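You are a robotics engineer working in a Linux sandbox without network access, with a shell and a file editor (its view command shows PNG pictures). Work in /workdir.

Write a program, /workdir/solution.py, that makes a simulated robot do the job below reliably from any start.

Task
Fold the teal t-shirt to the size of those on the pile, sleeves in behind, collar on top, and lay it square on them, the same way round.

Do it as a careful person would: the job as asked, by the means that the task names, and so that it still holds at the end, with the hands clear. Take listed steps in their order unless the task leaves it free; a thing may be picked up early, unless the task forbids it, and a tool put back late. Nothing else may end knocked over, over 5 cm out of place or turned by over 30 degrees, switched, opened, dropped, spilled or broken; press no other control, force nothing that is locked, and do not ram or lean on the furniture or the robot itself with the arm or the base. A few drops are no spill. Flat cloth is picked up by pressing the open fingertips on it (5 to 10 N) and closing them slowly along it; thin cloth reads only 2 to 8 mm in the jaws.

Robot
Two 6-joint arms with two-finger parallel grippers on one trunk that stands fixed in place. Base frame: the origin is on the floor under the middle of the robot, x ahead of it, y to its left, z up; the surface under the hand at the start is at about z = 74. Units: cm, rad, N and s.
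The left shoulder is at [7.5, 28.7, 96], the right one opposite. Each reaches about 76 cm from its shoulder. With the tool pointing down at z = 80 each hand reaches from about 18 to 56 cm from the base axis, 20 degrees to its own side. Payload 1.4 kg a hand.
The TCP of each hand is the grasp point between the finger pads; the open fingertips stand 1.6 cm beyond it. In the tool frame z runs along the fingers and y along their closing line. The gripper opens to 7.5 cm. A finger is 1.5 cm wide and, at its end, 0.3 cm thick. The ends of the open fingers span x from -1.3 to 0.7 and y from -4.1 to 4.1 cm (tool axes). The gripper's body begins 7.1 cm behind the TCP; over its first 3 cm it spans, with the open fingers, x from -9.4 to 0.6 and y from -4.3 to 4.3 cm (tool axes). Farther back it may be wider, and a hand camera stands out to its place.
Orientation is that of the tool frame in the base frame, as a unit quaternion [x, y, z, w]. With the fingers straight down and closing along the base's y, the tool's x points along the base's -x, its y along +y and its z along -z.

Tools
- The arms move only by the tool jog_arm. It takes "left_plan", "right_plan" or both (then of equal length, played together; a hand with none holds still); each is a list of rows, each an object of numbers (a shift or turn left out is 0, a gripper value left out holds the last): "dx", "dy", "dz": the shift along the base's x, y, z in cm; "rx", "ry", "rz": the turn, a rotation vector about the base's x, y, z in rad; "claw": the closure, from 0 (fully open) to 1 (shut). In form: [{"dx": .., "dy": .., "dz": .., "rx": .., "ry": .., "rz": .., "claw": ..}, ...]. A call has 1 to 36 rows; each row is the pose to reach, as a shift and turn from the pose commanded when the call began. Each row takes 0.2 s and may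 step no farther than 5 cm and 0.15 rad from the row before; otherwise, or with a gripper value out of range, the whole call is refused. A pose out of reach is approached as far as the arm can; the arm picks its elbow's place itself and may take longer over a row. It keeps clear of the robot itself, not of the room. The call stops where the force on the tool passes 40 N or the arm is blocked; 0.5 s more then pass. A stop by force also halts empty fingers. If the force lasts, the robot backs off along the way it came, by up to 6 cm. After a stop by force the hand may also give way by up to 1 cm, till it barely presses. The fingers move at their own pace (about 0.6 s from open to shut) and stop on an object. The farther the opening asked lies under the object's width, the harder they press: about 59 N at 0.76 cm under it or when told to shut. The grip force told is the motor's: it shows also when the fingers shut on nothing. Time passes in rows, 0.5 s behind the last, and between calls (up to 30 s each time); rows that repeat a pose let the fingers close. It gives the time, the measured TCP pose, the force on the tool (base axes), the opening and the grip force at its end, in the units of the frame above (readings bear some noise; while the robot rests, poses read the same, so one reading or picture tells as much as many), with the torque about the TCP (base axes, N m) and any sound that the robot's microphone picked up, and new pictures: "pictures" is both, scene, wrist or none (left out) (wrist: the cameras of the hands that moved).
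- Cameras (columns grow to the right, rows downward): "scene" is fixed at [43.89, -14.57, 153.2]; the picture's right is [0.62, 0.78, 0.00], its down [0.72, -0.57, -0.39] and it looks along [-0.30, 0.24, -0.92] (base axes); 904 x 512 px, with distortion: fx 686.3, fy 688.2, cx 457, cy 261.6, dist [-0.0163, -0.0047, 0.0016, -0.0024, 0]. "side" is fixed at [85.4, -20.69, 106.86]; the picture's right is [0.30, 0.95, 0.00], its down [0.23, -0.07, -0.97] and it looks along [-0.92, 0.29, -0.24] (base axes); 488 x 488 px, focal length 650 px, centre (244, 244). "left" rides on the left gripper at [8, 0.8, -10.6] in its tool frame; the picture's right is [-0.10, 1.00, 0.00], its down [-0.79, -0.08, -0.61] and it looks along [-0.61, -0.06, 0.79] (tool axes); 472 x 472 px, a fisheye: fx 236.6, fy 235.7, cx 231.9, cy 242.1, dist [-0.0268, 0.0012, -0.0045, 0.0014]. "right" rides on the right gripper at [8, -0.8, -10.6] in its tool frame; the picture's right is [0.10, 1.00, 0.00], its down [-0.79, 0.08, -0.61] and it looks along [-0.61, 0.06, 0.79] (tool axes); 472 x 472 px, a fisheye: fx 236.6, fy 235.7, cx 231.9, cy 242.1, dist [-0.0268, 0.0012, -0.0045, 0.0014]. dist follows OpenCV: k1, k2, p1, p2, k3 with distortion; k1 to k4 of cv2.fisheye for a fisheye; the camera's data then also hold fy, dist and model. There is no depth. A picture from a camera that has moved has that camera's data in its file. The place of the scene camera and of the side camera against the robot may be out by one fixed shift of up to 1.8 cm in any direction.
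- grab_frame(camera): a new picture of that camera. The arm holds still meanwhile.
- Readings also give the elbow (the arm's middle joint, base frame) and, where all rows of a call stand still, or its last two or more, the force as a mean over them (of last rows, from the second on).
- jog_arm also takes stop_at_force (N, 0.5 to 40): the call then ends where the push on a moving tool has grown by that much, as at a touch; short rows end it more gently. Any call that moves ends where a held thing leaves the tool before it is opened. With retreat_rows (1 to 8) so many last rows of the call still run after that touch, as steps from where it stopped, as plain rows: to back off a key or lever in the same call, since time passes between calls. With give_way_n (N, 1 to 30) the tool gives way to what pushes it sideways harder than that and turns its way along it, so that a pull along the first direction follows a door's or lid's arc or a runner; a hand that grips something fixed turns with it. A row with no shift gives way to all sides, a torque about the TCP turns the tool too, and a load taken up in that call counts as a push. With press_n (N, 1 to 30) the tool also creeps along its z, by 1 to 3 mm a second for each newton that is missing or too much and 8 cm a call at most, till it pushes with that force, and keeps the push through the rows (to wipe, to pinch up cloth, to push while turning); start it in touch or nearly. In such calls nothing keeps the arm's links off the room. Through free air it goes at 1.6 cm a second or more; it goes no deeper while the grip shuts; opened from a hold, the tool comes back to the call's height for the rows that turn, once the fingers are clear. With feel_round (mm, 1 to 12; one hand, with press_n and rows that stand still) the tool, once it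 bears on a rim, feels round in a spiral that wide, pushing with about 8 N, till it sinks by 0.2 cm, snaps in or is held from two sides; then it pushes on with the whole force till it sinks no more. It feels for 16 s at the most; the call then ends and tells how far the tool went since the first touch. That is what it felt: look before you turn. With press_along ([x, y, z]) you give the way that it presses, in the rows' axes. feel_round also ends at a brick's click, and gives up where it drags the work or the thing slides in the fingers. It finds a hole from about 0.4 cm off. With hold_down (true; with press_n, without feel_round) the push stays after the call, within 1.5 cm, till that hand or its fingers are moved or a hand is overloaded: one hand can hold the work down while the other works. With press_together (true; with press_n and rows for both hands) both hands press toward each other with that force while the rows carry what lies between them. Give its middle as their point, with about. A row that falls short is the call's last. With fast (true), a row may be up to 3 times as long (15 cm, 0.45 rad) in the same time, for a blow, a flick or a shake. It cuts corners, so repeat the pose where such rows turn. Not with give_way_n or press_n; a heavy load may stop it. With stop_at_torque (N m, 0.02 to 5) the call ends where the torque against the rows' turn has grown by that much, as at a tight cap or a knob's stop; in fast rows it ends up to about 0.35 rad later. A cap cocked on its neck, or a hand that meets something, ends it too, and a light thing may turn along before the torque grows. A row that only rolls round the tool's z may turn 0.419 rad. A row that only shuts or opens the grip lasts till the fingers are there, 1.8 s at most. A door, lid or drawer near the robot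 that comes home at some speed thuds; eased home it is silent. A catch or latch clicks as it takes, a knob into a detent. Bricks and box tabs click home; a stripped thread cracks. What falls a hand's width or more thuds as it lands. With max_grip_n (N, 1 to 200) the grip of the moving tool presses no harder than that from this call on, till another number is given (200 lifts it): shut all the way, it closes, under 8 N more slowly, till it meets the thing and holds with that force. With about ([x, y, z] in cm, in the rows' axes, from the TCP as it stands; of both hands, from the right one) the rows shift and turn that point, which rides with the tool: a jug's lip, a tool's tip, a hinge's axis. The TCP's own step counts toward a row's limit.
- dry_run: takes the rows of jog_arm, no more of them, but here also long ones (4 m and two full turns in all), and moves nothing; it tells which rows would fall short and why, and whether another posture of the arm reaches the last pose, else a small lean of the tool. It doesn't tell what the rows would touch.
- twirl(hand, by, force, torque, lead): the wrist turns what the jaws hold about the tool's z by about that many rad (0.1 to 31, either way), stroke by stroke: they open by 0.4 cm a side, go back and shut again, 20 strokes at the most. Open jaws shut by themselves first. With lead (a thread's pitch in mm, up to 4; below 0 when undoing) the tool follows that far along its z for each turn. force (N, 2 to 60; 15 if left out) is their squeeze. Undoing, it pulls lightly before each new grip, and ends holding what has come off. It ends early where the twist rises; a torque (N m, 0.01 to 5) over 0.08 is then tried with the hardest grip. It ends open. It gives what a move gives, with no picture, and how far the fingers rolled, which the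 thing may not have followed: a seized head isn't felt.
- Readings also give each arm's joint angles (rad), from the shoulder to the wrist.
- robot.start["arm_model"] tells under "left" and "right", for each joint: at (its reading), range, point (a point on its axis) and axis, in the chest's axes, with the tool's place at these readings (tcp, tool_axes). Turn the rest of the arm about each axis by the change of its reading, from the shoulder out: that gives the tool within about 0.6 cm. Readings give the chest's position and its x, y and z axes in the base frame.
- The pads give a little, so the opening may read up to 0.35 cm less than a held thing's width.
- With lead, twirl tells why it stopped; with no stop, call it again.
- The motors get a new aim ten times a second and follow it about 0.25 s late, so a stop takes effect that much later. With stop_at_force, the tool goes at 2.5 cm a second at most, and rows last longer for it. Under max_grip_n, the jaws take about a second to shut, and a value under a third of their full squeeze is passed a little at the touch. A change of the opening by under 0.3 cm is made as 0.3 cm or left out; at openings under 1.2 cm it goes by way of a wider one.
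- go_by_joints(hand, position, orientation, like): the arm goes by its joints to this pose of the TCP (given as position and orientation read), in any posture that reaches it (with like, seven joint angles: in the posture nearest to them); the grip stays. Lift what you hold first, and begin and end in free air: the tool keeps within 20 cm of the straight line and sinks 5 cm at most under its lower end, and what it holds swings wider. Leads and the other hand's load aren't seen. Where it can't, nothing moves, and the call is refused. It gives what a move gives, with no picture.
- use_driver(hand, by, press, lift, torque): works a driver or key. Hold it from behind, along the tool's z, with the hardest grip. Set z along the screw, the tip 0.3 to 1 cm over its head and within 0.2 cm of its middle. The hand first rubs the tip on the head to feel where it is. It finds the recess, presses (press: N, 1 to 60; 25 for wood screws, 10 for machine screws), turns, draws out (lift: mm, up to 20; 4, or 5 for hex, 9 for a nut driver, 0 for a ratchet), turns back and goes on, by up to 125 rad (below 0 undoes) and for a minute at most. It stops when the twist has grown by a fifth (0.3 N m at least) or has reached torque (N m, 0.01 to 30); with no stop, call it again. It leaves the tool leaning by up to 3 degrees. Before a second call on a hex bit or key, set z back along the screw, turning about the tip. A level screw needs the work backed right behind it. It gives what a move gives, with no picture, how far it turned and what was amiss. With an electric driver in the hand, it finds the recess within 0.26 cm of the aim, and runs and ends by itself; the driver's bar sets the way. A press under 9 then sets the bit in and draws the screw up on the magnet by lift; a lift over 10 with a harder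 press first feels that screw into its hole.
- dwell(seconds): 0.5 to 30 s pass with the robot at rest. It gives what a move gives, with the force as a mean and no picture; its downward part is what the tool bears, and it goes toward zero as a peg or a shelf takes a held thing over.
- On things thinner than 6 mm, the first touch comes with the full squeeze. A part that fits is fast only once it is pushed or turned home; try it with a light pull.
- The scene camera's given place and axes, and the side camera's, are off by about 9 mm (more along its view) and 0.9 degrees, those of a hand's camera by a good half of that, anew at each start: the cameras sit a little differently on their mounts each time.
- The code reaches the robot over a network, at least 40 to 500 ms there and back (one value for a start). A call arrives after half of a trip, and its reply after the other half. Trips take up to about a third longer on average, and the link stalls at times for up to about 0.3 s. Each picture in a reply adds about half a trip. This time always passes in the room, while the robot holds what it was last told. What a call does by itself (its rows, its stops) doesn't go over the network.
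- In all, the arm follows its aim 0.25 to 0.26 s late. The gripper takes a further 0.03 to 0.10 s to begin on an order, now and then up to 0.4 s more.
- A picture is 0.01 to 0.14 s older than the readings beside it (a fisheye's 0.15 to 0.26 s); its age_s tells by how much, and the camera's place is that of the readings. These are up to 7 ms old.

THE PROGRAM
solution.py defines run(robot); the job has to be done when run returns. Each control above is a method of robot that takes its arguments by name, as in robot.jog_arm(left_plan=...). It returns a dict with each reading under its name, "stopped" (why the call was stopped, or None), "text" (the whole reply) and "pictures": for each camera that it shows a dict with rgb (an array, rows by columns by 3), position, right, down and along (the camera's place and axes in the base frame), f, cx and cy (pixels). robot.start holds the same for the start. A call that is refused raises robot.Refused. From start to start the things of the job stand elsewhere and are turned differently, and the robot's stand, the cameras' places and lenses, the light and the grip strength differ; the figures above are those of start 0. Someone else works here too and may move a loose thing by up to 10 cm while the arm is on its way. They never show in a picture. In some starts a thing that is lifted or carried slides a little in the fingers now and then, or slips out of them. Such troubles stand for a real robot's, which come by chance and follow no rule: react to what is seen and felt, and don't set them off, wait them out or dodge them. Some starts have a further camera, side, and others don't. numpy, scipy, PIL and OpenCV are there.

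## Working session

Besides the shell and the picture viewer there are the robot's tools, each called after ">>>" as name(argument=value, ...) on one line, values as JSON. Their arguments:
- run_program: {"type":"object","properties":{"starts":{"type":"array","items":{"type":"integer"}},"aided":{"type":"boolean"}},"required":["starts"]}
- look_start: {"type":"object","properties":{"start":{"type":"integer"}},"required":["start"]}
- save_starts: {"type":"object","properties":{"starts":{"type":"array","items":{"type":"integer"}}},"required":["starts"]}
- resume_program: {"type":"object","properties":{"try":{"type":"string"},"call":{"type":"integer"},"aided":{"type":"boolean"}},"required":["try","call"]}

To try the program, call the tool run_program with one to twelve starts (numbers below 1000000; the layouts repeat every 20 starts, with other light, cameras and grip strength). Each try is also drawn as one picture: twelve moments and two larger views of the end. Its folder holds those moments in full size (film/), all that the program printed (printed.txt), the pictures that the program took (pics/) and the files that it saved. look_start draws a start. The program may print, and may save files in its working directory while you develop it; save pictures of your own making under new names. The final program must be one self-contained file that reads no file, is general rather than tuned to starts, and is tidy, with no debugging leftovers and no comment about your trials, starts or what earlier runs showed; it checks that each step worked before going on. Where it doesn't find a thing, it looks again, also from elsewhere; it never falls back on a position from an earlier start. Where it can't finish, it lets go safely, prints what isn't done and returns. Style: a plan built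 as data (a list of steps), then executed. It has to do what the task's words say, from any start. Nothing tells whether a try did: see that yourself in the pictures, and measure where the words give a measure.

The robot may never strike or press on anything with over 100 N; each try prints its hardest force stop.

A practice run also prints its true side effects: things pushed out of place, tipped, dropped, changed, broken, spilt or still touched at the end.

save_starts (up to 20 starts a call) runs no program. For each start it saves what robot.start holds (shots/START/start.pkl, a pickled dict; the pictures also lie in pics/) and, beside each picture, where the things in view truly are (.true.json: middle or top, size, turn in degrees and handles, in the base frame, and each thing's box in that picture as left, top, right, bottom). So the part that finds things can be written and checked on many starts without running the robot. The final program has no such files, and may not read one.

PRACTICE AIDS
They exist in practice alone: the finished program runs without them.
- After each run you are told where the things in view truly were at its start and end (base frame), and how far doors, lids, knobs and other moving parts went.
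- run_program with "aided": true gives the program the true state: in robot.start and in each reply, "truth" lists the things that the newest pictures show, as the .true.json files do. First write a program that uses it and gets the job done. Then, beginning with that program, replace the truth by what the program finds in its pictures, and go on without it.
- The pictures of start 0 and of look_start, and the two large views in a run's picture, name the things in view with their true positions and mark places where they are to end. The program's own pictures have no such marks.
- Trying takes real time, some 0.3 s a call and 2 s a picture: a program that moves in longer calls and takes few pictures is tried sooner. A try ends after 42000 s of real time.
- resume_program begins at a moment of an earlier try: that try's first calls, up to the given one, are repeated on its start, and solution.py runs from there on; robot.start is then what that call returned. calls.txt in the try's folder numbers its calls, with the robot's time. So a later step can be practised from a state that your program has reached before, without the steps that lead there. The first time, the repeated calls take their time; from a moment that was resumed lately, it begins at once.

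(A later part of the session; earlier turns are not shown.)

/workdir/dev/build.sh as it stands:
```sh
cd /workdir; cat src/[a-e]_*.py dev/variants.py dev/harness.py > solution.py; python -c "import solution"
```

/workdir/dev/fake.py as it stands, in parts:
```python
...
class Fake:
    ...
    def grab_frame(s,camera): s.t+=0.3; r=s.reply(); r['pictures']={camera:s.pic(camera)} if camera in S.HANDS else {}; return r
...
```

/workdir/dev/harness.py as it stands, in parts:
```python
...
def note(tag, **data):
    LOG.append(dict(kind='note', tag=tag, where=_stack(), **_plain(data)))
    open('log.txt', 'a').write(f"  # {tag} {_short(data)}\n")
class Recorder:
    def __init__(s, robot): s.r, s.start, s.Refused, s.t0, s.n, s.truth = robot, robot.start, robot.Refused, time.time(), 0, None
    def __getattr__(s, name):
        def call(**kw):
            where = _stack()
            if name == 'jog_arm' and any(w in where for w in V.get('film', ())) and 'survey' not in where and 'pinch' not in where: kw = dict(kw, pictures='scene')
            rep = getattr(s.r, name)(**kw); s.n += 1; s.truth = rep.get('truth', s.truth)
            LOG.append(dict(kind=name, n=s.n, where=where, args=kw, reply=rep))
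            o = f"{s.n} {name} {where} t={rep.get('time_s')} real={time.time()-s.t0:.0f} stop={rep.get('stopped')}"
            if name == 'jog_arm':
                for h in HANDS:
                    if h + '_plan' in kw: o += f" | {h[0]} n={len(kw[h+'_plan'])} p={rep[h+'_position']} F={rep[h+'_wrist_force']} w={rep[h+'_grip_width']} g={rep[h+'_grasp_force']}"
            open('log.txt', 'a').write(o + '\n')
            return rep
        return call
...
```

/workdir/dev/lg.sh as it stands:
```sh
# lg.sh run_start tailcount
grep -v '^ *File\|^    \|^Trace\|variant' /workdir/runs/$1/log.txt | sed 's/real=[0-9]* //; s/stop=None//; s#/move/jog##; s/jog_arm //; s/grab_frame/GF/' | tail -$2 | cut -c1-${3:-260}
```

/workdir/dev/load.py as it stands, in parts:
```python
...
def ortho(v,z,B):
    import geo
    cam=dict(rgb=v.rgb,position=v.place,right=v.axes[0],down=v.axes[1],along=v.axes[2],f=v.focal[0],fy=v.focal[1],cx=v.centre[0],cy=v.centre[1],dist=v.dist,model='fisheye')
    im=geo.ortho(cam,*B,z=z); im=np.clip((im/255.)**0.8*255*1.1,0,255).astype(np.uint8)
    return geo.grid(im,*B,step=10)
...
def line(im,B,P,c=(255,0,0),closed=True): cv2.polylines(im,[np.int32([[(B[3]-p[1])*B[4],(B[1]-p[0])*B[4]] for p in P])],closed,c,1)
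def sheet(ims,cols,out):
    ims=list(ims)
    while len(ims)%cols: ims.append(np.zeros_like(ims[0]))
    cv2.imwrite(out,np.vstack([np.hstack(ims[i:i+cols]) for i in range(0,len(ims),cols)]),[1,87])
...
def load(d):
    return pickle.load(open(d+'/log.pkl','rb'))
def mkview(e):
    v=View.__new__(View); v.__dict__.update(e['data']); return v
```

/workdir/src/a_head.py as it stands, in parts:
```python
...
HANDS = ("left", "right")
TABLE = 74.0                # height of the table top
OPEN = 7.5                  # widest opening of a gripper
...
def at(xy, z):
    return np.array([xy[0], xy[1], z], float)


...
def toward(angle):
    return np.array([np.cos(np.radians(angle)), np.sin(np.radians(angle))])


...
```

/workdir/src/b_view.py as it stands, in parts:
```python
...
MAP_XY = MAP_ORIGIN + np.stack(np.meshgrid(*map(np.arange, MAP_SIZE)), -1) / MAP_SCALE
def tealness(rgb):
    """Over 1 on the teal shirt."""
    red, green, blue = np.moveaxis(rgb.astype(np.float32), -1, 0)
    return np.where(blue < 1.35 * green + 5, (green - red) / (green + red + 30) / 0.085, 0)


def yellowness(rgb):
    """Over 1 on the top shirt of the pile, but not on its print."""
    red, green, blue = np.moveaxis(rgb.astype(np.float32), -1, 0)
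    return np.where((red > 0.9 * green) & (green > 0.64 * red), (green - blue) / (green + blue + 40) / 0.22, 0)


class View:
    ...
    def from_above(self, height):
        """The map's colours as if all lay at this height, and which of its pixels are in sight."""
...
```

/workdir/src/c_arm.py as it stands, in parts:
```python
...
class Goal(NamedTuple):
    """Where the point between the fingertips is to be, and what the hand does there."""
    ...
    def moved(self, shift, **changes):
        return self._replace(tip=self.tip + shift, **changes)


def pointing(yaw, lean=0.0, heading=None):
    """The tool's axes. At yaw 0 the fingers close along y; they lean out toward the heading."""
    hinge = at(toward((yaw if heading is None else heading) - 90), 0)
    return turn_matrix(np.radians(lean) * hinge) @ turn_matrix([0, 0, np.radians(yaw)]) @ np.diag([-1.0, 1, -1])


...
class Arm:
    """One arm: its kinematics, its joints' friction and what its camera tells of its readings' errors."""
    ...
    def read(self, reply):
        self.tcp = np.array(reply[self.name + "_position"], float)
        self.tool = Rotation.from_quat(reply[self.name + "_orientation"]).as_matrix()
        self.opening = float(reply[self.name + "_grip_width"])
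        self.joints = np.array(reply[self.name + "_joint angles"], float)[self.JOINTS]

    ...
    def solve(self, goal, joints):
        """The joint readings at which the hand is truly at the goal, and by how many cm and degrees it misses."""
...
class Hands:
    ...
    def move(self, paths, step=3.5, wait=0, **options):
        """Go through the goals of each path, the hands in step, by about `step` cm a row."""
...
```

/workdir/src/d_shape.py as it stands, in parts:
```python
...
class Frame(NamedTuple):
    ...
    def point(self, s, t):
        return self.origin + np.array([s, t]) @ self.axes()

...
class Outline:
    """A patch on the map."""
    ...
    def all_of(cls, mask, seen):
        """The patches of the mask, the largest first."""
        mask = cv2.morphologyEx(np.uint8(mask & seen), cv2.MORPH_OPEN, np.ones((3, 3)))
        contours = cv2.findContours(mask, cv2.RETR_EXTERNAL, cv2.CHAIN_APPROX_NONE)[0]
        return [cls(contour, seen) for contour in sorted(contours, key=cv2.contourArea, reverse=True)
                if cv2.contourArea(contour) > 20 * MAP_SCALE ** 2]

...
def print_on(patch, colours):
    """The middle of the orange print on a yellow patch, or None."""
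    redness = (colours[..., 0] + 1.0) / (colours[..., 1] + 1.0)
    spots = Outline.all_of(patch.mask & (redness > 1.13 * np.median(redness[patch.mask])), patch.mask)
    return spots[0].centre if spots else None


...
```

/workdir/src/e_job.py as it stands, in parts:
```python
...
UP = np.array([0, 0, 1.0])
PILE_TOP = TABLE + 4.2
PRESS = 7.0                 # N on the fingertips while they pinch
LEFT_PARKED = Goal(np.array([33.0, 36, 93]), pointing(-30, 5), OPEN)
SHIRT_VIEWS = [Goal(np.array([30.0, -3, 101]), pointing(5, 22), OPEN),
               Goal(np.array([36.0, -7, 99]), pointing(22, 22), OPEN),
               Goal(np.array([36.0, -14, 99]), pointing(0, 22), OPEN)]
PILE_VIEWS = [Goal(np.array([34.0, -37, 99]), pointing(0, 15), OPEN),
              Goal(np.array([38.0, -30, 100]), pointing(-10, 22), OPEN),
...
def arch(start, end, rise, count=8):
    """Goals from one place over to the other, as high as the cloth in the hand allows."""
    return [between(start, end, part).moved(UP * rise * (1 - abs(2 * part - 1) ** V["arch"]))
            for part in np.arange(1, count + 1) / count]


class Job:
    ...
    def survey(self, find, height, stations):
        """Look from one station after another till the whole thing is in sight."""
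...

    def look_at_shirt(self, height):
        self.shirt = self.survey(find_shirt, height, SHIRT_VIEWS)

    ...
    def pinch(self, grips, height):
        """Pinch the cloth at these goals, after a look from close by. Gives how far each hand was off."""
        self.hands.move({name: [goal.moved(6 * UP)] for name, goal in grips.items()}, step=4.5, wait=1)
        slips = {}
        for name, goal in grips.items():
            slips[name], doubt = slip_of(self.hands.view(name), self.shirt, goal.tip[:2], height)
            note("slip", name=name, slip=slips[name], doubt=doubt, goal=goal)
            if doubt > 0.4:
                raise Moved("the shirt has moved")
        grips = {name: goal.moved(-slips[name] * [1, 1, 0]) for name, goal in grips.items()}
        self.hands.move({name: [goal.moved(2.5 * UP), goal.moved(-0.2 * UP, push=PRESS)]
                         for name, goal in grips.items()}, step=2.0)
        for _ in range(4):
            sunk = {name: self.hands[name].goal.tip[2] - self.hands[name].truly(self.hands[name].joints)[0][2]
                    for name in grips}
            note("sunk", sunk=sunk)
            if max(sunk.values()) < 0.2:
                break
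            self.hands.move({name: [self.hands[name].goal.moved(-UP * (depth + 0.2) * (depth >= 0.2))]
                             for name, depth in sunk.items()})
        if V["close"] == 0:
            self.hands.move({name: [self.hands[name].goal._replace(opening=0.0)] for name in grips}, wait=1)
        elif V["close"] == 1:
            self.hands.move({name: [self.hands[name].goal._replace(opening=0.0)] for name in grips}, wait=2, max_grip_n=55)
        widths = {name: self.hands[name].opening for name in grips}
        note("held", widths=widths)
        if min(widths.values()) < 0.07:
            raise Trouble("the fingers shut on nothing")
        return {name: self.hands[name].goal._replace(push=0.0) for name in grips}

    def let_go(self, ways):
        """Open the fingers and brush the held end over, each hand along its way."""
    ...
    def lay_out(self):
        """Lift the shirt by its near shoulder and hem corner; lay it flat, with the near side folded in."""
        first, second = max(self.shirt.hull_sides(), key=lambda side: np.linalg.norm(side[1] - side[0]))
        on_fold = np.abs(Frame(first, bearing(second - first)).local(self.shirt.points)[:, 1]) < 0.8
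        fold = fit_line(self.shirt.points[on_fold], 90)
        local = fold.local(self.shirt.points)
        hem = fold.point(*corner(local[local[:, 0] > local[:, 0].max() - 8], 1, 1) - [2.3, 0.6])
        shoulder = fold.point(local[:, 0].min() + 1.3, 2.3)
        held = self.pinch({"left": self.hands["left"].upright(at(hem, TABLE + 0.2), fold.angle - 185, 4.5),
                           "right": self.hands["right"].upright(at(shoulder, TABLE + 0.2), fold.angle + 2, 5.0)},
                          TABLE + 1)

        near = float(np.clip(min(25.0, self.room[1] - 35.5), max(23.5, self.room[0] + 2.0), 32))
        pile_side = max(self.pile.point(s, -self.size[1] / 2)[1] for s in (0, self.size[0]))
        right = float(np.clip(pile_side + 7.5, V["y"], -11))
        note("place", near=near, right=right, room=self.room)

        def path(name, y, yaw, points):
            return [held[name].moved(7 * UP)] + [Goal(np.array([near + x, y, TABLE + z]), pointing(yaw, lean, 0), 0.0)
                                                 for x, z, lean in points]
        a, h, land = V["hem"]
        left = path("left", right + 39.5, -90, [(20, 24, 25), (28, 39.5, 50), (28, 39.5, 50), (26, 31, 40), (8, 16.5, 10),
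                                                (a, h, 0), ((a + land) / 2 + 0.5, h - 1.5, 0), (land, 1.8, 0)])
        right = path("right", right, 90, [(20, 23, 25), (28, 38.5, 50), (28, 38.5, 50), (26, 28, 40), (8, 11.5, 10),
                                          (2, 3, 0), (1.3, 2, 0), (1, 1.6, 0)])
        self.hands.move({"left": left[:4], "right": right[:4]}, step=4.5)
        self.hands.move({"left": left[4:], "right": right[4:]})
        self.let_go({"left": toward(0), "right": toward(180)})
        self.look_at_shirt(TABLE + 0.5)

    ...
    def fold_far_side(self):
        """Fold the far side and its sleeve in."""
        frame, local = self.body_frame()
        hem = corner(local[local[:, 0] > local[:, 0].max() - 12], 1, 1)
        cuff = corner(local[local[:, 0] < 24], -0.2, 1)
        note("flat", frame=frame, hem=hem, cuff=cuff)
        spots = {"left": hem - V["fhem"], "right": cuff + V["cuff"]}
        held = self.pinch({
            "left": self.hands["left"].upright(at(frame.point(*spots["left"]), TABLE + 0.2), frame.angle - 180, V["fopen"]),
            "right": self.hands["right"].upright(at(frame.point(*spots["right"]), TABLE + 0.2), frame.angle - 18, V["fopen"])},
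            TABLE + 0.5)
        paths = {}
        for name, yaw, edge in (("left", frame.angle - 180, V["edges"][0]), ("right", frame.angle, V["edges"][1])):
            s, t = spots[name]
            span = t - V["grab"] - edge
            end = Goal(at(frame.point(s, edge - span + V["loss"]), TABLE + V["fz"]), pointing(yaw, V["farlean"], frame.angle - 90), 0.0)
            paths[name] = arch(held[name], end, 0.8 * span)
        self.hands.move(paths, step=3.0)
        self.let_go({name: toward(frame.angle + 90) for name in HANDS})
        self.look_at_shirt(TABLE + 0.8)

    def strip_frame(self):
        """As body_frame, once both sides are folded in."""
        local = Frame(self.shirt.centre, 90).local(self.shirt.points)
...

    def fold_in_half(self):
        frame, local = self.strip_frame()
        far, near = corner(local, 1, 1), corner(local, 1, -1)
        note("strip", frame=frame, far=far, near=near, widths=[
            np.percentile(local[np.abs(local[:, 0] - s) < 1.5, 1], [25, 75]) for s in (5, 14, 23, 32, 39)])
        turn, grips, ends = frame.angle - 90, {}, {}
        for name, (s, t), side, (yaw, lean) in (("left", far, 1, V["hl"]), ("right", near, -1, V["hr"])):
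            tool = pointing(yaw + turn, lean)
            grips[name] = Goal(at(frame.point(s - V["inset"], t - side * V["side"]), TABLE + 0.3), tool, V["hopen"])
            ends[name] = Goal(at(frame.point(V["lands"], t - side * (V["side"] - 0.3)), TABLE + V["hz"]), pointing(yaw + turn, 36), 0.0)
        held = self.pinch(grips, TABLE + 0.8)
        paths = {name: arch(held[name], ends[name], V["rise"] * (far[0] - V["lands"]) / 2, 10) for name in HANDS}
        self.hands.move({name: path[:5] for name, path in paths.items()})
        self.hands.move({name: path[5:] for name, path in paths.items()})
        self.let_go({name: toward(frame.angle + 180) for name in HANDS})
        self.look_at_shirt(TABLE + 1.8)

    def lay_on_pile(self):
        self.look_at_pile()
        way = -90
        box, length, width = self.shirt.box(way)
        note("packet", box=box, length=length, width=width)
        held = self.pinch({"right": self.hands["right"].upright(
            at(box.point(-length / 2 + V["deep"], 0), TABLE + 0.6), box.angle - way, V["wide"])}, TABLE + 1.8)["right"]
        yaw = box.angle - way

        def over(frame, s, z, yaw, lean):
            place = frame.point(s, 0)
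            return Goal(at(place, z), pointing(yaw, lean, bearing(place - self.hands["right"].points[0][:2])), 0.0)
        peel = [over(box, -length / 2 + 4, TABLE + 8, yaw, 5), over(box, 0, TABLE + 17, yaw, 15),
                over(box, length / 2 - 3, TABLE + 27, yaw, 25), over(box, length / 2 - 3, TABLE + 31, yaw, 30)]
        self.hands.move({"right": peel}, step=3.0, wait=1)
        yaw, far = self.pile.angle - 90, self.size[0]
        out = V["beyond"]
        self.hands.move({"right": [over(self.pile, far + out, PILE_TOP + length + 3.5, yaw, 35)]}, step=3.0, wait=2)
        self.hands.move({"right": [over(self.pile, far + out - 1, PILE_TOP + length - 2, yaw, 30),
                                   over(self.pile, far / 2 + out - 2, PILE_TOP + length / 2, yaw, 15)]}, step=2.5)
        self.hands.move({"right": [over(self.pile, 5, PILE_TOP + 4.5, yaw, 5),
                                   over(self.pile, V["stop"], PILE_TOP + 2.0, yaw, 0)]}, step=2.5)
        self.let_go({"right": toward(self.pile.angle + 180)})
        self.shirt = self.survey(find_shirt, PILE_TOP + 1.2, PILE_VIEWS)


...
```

```bash
cd /workdir; cat > dev/w1.py <<'E'
import pickle,re
def code(t):
    if 'short' not in t: return 'ok'
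    out=''
    for m in re.finditer(r'(left|right) hand would fall short: row ([\d, ]+) \(row \d+: ([^;]*);',t):
        why=m.group(3); c='A' if 'other arm' in why else 'B' if 'body' in why else 'J' if 'joint' in why else '?'
        rows=m.group(2).replace(' ','').split(',')
        out+=m.group(1)[0]+c+rows[0]
    return out
for k in (0,1):
    L=pickle.load(open(f'runs/010_start{k}/dry.pkl','rb'))
    Rs=list(dict.fromkeys(x[2] for x in L)); 
    print('xn',L[0][0]); print([(b[0][0],b[1]) for b in Rs])
    for a in dict.fromkeys(x[1] for x in L):
        print(f'{a[0][:2]}{a[1]}'.replace(' ','').ljust(21)+' '.join(code(x[3])[:7].ljust(7) for x in L if x[1]==a))
E
python3 dev/w1.py
```

```text
xn 25
[(45, (0, 30, 95)), (45, (20, 30, 95)), (45, (35, 20, 90)), (45, (35, 32, 100)), (45, (50, 20, 90)), (45, (50, 32, 90)), (45, (65, 30, 80)), (60, (0, 30, 95)), (60, (20, 30, 95)), (60, (35, 20, 90)), (60, (35, 32, 100)), (60, (50, 20, 90)), (60, (50, 32, 90)), (60, (65, 30, 80))]
(-15,0)(10,32,-80)   rB1     rB1     rB1     rB1     rB1     rB1     rB1     ok      ok      ok      ok      ok      ok      ok     
(-15,0)(-15,32,-80)  rB1     rB1     rB1     rB1     rB1     rB1     rB1     ok      ok      ok      ok      ok      ok      ok     
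(-15,0)(-35,32,-80)  rB1     rB1     rB1     rB1     rB1     rB1     rB1     ok      ok      ok      ok      ok      ok      ok     
(-15,0)(-35,32,-55)  rB1     rB1     rB1     rB1     rB1     rB1     rB1     ok      ok      ok      ok      ok      ok      ok     
(-35,0)(10,32,-80)   rB1     rB1     rB1     rB1     rB1     rB1     rB1     ok      ok      ok      ok      ok      ok      ok     
(-35,0)(-15,32,-80)  rB1     rB1     rB1     rB1     rB1     rB1     rB1     ok      ok      ok      ok      ok      ok      ok     
(-35,0)(-35,32,-80)  rB1     rB1     rB1     rB1     rB1     rB1     rB1     ok      ok      ok      ok      ok      ok      ok     
(-35,0)(-35,32,-55)  rB1     rB1     rB1     rB1     rB1     rB1     rB1     ok      ok      ok      ok      ok      ok      ok     
(-45,12)(10,32,-80)  rB1     rB1     rB1     rB1     rB1     rB1     rB1     ok      ok      ok      ok      ok      ok      ok     
(-45,12)(-15,32,-80) rB1     rB1     rB1     rB1     rB1     rB1     rB1     ok      ok      ok      ok      ok      ok      ok     
(-45,12)(-35,32,-80) rB1     rB1     rB1     rB1     rB1     rB1     rB1     ok      ok      ok      ok      ok      ok      ok     
(-45,12)(-35,32,-55) rB1     rB1     rB1     rB1     rB1     rB1     rB1     ok      ok      ok      ok      ok      ok      ok     
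xn 27.5
[(45, (0, 30, 95)), (45, (20, 30, 95)), (45, (35, 20, 90)), (45, (35, 32, 100)), (45, (50, 20, 90)), (45, (50, 32, 90)), (45, (65, 30, 80)), (60, (0, 30, 95)), (60, (20, 30, 95)), (60, (35, 20, 90)), (60, (35, 32, 100)), (60, (50, 20, 90)), (60, (50, 32, 90)), (60, (65, 30, 80))]
(-15,0)(10,32,-80)   ok      ok      ok      ok      ok      ok      ok      ok      ok      ok      ok      ok      ok      ok     
(-15,0)(-15,32,-80)  ok      ok      ok      ok      ok      ok      ok      ok      ok      ok      ok      ok      ok      ok     
(-15,0)(-35,32,-80)  ok      ok      ok      ok      ok      ok      ok      ok      ok      ok      ok      ok      ok      ok     
(-15,0)(-35,32,-55)  ok      ok      ok      ok      ok      ok      ok      ok      ok      ok      ok      ok      ok      ok     
(-35,0)(10,32,-80)   ok      ok      ok      ok      ok      ok      ok      ok      ok      ok      ok      ok      ok      ok     
(-35,0)(-15,32,-80)  ok      ok      ok      ok      ok      ok      ok      ok      ok      ok      ok      ok      ok      ok     
(-35,0)(-35,32,-80)  ok      ok      ok      ok      ok      ok      ok      ok      ok      ok      ok      ok      ok      ok     
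(-35,0)(-35,32,-55)  ok      ok      ok      ok      ok      ok      ok      ok      ok      ok      ok      ok      ok      ok     
(-45,12)(10,32,-80)  ok      ok      ok      ok      ok      ok      ok      ok      ok      ok      ok      ok      ok      ok     
(-45,12)(-15,32,-80) ok      ok      ok      ok      ok      ok      ok      ok      ok      ok      ok      ok      ok      ok     
(-45,12)(-35,32,-80) ok      ok      ok      ok      ok      ok      ok      ok      ok      ok      ok      ok      ok      ok     
(-45,12)(-35,32,-55) ok      ok      ok      ok      ok      ok      ok      ok      ok      ok      ok      ok      ok      ok     
```

```bash
cd /workdir; cat > dev/w4.py <<'E'
exec(open('dev/load.py').read())
L=load('runs/009_start587'); ims=[]; B=[10,56,-62,-14,6]
for e in L:
    if e['kind']=='view' and 'look_at_pile' in e['where']:
        v=mkview(e); c,s=v.from_above(77); P=Outline.all_of(yellowness(c)>1,s)
        print(e['where'][:12],[(round(p.area),round(p.hidden,2),round(p.area/np.prod(cv2.minAreaRect(np.float32(p.points))[1]),2),print_on(p,c) is not None) for p in P[:3]])
        im=ortho(v,77,B)
        for p in P: line(im,B,p.points)
        ims.append(im)
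sheet(ims,5,'view/a.jpg')
E
python3 dev/w4.py
```

```text
find_things/ [(745, np.float64(0.06), np.float64(0.76), False), (362, np.float64(0.08), np.float64(0.92), True), (72, np.float64(0.03), np.float64(0.48), False)]
find_things/ [(407, np.float64(0.12), np.float64(0.61), False), (232, np.float64(0.18), np.float64(0.74), False), (75, np.float64(0.07), np.float64(0.23), False)]
find_things/ [(738, np.float64(0.09), np.float64(0.77), False), (367, np.float64(0.0), np.float64(0.92), True), (58, np.float64(0.17), np.float64(0.68), False)]
```

View /workdir/view/a.jpg

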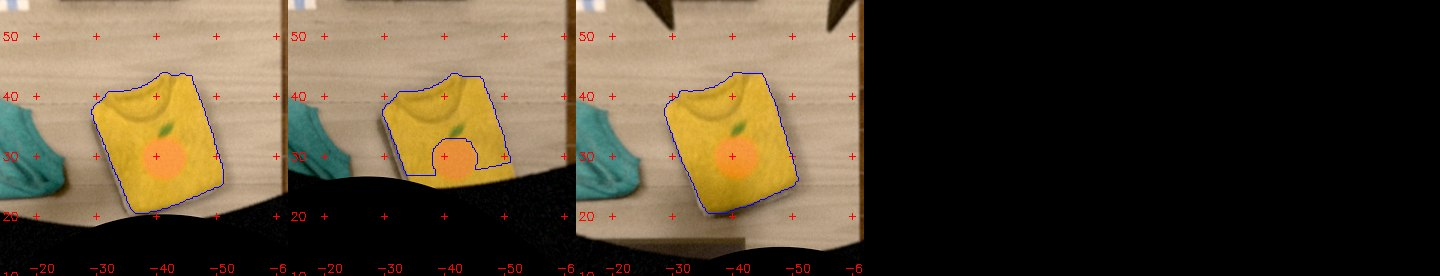

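```bash
cd /workdir; sh dev/lg.sh 009_start587 16 170 | grep -v miss; cat > dev/w4.py <<'E'
exec(open('dev/load.py').read())
L=load('runs/009_start587'); ims=[]; B=[16,50,-28,16,8]
for e in L:
    if e['kind']=='view' and 'fold_in_half' in e['where'] and 'survey' in e['where']:
        v=mkview(e); c,s=v.from_above(75.8); P=Outline.all_of(tealness(c)>1,s)
        print([(round(p.area),round(p.hidden,2)) for p in P[:3]], np.percentile(tealness(c)[(np.abs(MAP_XY-[30,-6])<5).all(-1)],[5,50,95]), c[(np.abs(MAP_XY-[30,-6])<5).all(-1)].mean(0))
        im=ortho(v,75.8,B)
        for p in P: line(im,B,p.points)
        ims.append(im)
sheet(ims,3,'view/a.jpg')
E
python3 dev/w4.py
```

```text
46 fold_in_half t=71.1  | l n=11 p=[36.87, 5.37, 93.08] F=[-3.7, 1.8, -0.9] w=0.62 g=9.4 | r n=11 p=[24.61, 3.38, 93.65] F=[1.7, 2.6, 0.4] w=0.2 g=58.3
47 fold_in_half t=73.9  | l n=10 p=[35.88, -12.32, 78.4] F=[-3.2, 3.1, 0.4] w=0.62 g=9.3 | r n=10 p=[22.93, -14.01, 78.7] F=[0.2, 0.7, 1.0] w=0.2 g=58.4
48 fold_in_half/let_go t=76.2  | l n=8 p=[36.97, -15.58, 88.3] F=[-1.0, 0.3, 0.2] w=3.55 g=0.1 | r n=8 p=[23.83, -15.83, 88.54] F=[0.7, -1.2, -2.1] w=3.51 g=0.0
49 fold_in_half/look_at_shirt/survey t=80.1  | l n=15 p=[32.57, 36.1, 94.47] F=[-3.2, -0.6, -1.2] w=7.49 g=0.0 | r n=15 p=[29.68, -3.05, 102.29] F=[-1.6, -2.8, -2.0] w=7.
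50 GF fold_in_half/look_at_shirt/survey/view t=None 
51 fold_in_half/look_at_shirt/survey t=82.0  | l n=5 p=[33.06, 36.2, 94.91] F=[-0.4, -0.3, -1.7] w=7.49 g=0.1 | r n=5 p=[35.55, -7.16, 100.32] F=[0.9, 0.1, 1.2] w=7.49 g=
52 GF fold_in_half/look_at_shirt/survey/view t=None 
53 fold_in_half/look_at_shirt/survey t=84.2  | l n=6 p=[32.73, 36.19, 94.53] F=[-3.8, -0.8, -1.3] w=7.49 g=0.1 | r n=6 p=[35.17, -13.96, 100.78] F=[2.7, 2.1, 0.8] w=7.49 
54 GF fold_in_half/look_at_shirt/survey/view t=None 
<run_path>.Trouble: it is not in sight
[(332, np.float64(0.16))] [3.1 3.6 4.1] [46.  99.6 93.3]
[(264, np.float64(0.3))] [3.4 3.7 4.4] [ 49.7 110.  103.3]
[(272, np.float64(0.3))] [3.4 4.  4.6] [41.7 98.4 91.5]
```

View /workdir/view/a.jpg

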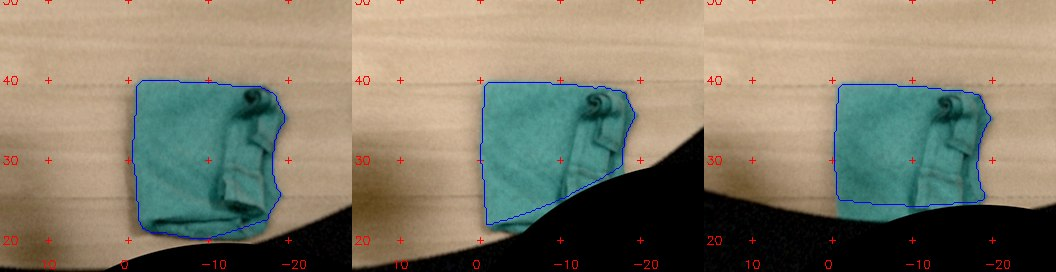

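```bash
cd /workdir; cat > dev/w2.py <<'E'
exec(open('dev/load.py').read())
st=pickle.load(open('shots/4/start.pkl','rb'))
A={h:Arm(h,st) for h in HANDS}
for tip in ((30,-3,101),(32,0,99),(32,0,101),(30,0,100),(33,-8,99),(33,-8,96),(28,-8,101),(34,-37,99),(40,-37,99),(46,-40,97),(28,-44,100)):
    print(tip,end=' ')
    for lean in (0,6,10,14,18,22):
        q,m,t=A['right'].solve(Goal(np.array(tip,float),pointing(5,lean),0),A['right'].ahead); print(f'{lean}:{q[3]:.2f}/{m:.1f}/{t:.0f}',end='  ')
    print()
print(A['right'].limits)
E
python3 dev/w2.py
```

```text
(30, -3, 101) 0:1.50/0.1/6  6:1.50/0.0/1  10:1.46/0.0/0  14:1.39/0.0/0  18:1.32/0.0/0  22:1.25/0.0/0  
(32, 0, 99) 0:1.50/0.1/5  6:1.50/0.0/1  10:1.45/0.0/0  14:1.37/0.0/0  18:1.29/0.0/0  22:1.21/0.0/0  
(32, 0, 101) 0:1.50/0.1/8  6:1.50/0.1/4  10:1.50/0.0/2  14:1.46/0.0/0  18:1.38/0.0/0  22:1.30/0.0/0  
(30, 0, 100) 0:1.50/0.1/6  6:1.50/0.0/2  10:1.47/0.0/0  14:1.39/0.0/0  18:1.32/0.0/0  22:1.25/0.0/0  
(33, -8, 99) 0:1.50/0.0/1  6:1.41/0.0/0  10:1.34/0.0/0  14:1.26/0.0/0  18:1.19/0.0/0  22:1.11/0.0/0  
(33, -8, 96) 0:1.40/0.0/0  6:1.29/0.0/0  10:1.21/0.0/0  14:1.14/0.0/0  18:1.07/0.0/0  22:0.99/0.0/0  
(28, -8, 101) 0:1.50/0.0/2  6:1.45/0.0/0  10:1.39/0.0/0  14:1.33/0.0/0  18:1.27/0.0/0  22:1.21/0.0/0  
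(34, -37, 99) 0:1.45/0.0/0  6:1.34/0.0/0  10:1.27/0.0/0  14:1.20/0.0/0  18:1.13/0.0/0  22:1.06/0.0/0  
(40, -37, 99) 0:1.50/0.0/2  6:1.40/0.0/0  10:1.31/0.0/0  14:1.22/0.0/0  18:1.14/0.0/0  22:1.05/0.0/0  
(46, -40, 97) 0:1.50/0.1/5  6:1.48/0.0/0  10:1.36/0.0/0  14:1.25/0.0/0  18:1.14/0.0/0  22:1.03/0.0/0  
(28, -44, 100) 0:1.46/0.0/0  6:1.39/0.0/0  10:1.33/0.0/0  14:1.28/0.0/0  18:1.23/0.0/0  22:1.18/0.0/0  
[[-2.6  3. ]
 [-1.5  2. ]
 [ 0.4  3. ]
 [-1.5  1.5]
 [ 0.   3.1]
 [-2.   2. ]]
```

```bash
cd /workdir; python3 - <<'E'
p='src/e_job.py'; s=open(p).read()
s=s.replace('''PILE_VIEWS = [''','''FOLDED_VIEWS = [Goal(np.array([32.0, -1, 99]), pointing(5, 13), OPEN),
                Goal(np.array([28.0, -8, 101]), pointing(0, 10), OPEN)] + SHIRT_VIEWS
PILE_VIEWS = [''')
s=s.replace('''    def look_at_shirt(self, height):
        self.shirt = self.survey(find_shirt, height, SHIRT_VIEWS)''','''    def look_at_shirt(self, height, stations=SHIRT_VIEWS):
        self.shirt = self.survey(find_shirt, height, stations)''')
s=s.replace('self.look_at_shirt(TABLE + 0.8)','self.look_at_shirt(TABLE + 0.8, FOLDED_VIEWS)').replace('self.look_at_shirt(TABLE + 1.8)','self.look_at_shirt(TABLE + 1.5, FOLDED_VIEWS)')
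s=s.replace('''        self.hands.move({name: [goal.moved(2.5 * UP), goal.moved(-0.2 * UP, push=PRESS)]
                         for name, goal in grips.items()}, step=2.0)''','''        self.hands.move({name: [goal.moved(z * UP, push=part * PRESS) for z, part in DESCENT]
                         for name, goal in grips.items()}, step=2.0)''')
s=s.replace('''LEFT_PARKED =''','''DESCENT = [(2.5, 0), (1.5, 0), (0.8, 0), (0.3, 0), (-0.2, 0), (-0.2, 0.33), (-0.2, 0.67), (-0.2, 1)]
LEFT_PARKED =''')
s=s.replace('near = float(np.clip(min(25.0, self.room[1] - 35.5), max(23.5, self.room[0] + 2.0), 32))','near = float(np.clip(min(26.0, self.room[1] - 33.5), max(24.5, self.room[0] + 2.5), 32))')
s=s.replace('self.let_go({"left": toward(0), "right": toward(180)})','self.let_go({"left": toward(0), "right": V["sh"][2] * toward(180)})')
s=s.replace('(2, 3, 0), (1.3, 2, 0), (1, 1.6, 0)]','(V["sh"][0], 3, 0), (V["sh"][0] * 0.3 + V["sh"][1] * 0.7, 2, 0), (V["sh"][1], 1.6, 0)]')
s=s.replace('[(20, 24, 25), (28, 39.5, 50), (28, 39.5, 50), (26, 31, 40),','[(20, 24, 25), (V["out"], 39.5, 50), (V["out"], 39.5, 50), (V["out"] - V["back"], 31, 40),')
s=s.replace('[(20, 23, 25), (28, 38.5, 50), (28, 38.5, 50), (26, 28, 40),','[(20, 23, 25), (V["out"], 38.5, 50), (V["out"], 38.5, 50), (V["out"] - V["back"], 28, 40),')
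a=s.index('    def fold_in_half(self):'); b=s.index('    def lay_on_pile(self):')
s=s[:a]+'''    def fold_in_half(self):
        frame, local = self.strip_frame()

        def sides(s):
            band = local[np.abs(local[:, 0] - s) < 2.5, 1]
            return np.median(band[band > 0]), np.median(band[band < 0])
        end = local[:, 0].max()
        hem = {side: np.median(local[(local[:, 0] > end - 5) & (np.abs(local[:, 1] - 5 * side) < 1.5), 0]) for side in (1, -1)}
        note("strip", frame=frame, hem=hem, widths=[sides(s) for s in (7, 15, 23, 31, end - 5)])
        shift = np.mean(sides(8)) - np.mean(sides(end - 5))
        turn, grips, ends = frame.angle - 90, {}, {}
        for name, t, side, (first, last, inset, inward) in zip(HANDS, sides(end - 5), (1, -1), (V["hl"], V["hr"])):
            grips[name] = Goal(at(frame.point(hem[side] - inset, t - side * inward), TABLE + 0.3),
                               pointing(first[0] + turn, first[1], first[2] + turn), V["hopen"])
            ends[name] = Goal(at(frame.point(V["lands"] + inset, t + shift - side * (inward - V["spread"])), TABLE + V["hz"]),
                              pointing(last[0] + turn, last[1], last[2] + turn), 0.0)
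        held = self.pinch(grips, TABLE + 0.8)
        paths = {name: arch(held[name], ends[name], V["rise"] * (end - V["lands"]) / 2, 10) for name in HANDS}
        self.hands.move({name: path[:5] for name, path in paths.items()})
        self.hands.move({name: path[5:] for name, path in paths.items()})
        self.let_go({name: V["hbrush"] * toward(frame.angle + 180) for name in HANDS})
        self.look_at_shirt(TABLE + 1.5, FOLDED_VIEWS)

'''+s[b:]
a=s.index('        out = V["beyond"]'); b=s.index('        self.shirt = self.survey(find_shirt, PILE_TOP')
s=s[:a]+'''        out, stop = V["beyond"], V["stop"]
        self.hands.move({"right": [over(self.pile, far + out, PILE_TOP + 27, yaw, 35)]}, step=3.0, wait=2)
        spy(self)
        self.hands.move({"right": [over(self.pile, far + out - 1, PILE_TOP + 21, yaw, 30),
                                   over(self.pile, far / 2 + out - 2, PILE_TOP + 12, yaw, 15)]}, step=2.5)
        spy(self)
        self.hands.move({"right": [over(self.pile, stop + 4, PILE_TOP + 5, yaw, 5),
                                   over(self.pile, stop, PILE_TOP + 2.5, yaw, 0)]}, step=2.5)
        spy(self)
        self.let_go({"right": toward(self.pile.angle + 180)})
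        spy(self)
'''+s[b:]
open(p,'w').write(s)
p='dev/harness.py'; s=open(p).read()
s=s.replace('''class Recorder:''','''def spy(job):
    if job.hands['left'].goal.tip[1] > 20:
        p = job.pile.point(11, 0)
        job.hands.move({'left': [Goal(np.array([min(p[0], 38), max(p[1] + 27, -10), 93]), pointing(-85, 30), OPEN)]}, step=4.5)
    job.hands.robot.grab_frame(camera='left')
class Recorder:''')
open(p,'w').write(s)
E
cat > dev/variants.py <<'E'
L1 = ((-25, 0, -25), (0, 32, -80), 1.0, 2.0)
L2 = ((-10, 0, -10), (10, 32, -80), 0.5, 1.8)
L3 = ((-90, 30, -109), (-90, 36, -105), 0.8, 1.0)
L4 = ((-45, 12, -45), (-15, 32, -80), 1.5, 1.8)
R1 = ((58, 28, 55), (0, 30, 95), 1.3, 1.0)
R2 = ((58, 28, 55), (30, 30, 95), 1.3, 1.0)
R3 = ((82, 33, 68), (82, 38, 70), 0.8, 1.0)
R4 = ((58, 28, 55), (-15, 30, 95), 1.0, 0.6)
V = dict(arch=1.5, close=0, open=3.5, brush=3.5, y=-17.5, hem=(-2.2, 5.8, 3.7), sh=(2, 1, 0.7), out=28, back=2,
         cuff=(1.0, -1.0), grab=1.5, loss=1.3, farlean=25, edges=(10.4, 10.2), fopen=4.5, fhem=(2.0, 0.6), fz=2.2,
         hl=L1, hr=R1, hopen=4.5, lands=8, hz=3.5, spread=0.3, hbrush=1,
         rise=0.7, deep=1.0, wide=6.0, beyond=3, stop=2.0, film=())
VARIANTS = [dict(),
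            dict(hl=L2, hr=R2, out=31, back=5, deep=2.0, wide=7.5, stop=4.5),
            dict(hl=L3, hr=R3, out=31, back=3, farlean=35, deep=0.0, wide=6, stop=1.5),
            dict(hl=L4, hr=R4, sh=(2, 2, 0.3), cuff=(3.5, -1.6), deep=3.0, wide=5, stop=4.5),
            dict(hl=L2, hr=R4, out=31, back=5, cuff=(3.5, -1.0), fopen=3.5, lands=9.5, beyond=0),
            dict(hl=L3, hr=R3, sh=(3, 2, -0.5), fz=1.5, hopen=3.5, lands=9.5, deep=0, wide=4.5, stop=1, beyond=5),
            dict(hopen=3.5, hz=2.5, out=30, back=6, cuff=(0, -1.0), deep=0.5, wide=4.5, stop=1.5),
            dict(hl=L2, hr=R2, sh=(3, 2, -0.5), cuff=(0, -1.0), farlean=35, lands=9.5, hbrush=1.4, deep=2.0, wide=7.5, beyond=0, stop=4.5),
            dict(hl=L1, hr=R3, sh=(2, 2, 0.3), out=31, back=3, cuff=(5.0, -2.2), deep=1.5, wide=6, stop=3),
            dict(hl=L4, hr=R1, fopen=3.0, fhem=(1.2, 0.0), cuff=(1.0, -0.2), grab=0.8, rise=0.5, deep=0, wide=7.5, stop=2),
            dict(hl=L2, hr=R1, out=31, back=5, farlean=35, hopen=5.5, rise=0.85, beyond=6, deep=1, wide=7.5, stop=3),
            dict(hl=L3, hr=R3, sh=(3, 2, -0.5), out=30, back=6, cuff=(2.5, -1.2), hz=5, lands=9, hbrush=1.5, deep=4, wide=6, stop=6)]
E
sh dev/build.sh; for k in 0 20 40; do python3 dev/fake.py $k 100; done
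```

```text
0, -0.0], 'right': [-0.0, 0.0, -0.0]}
52 grab_frame lay_on_pile/survey/view t=98.7 real=3 stop=None

0.0, -0.0], 'right': [0.0, 0.0, 0.0]}
52 grab_frame lay_on_pile/survey/view t=98.5 real=3 stop=None

, -0.0], 'right': [-0.0, 0.0, -0.0]}
52 grab_frame lay_on_pile/survey/view t=100.1 real=3 stop=None
```

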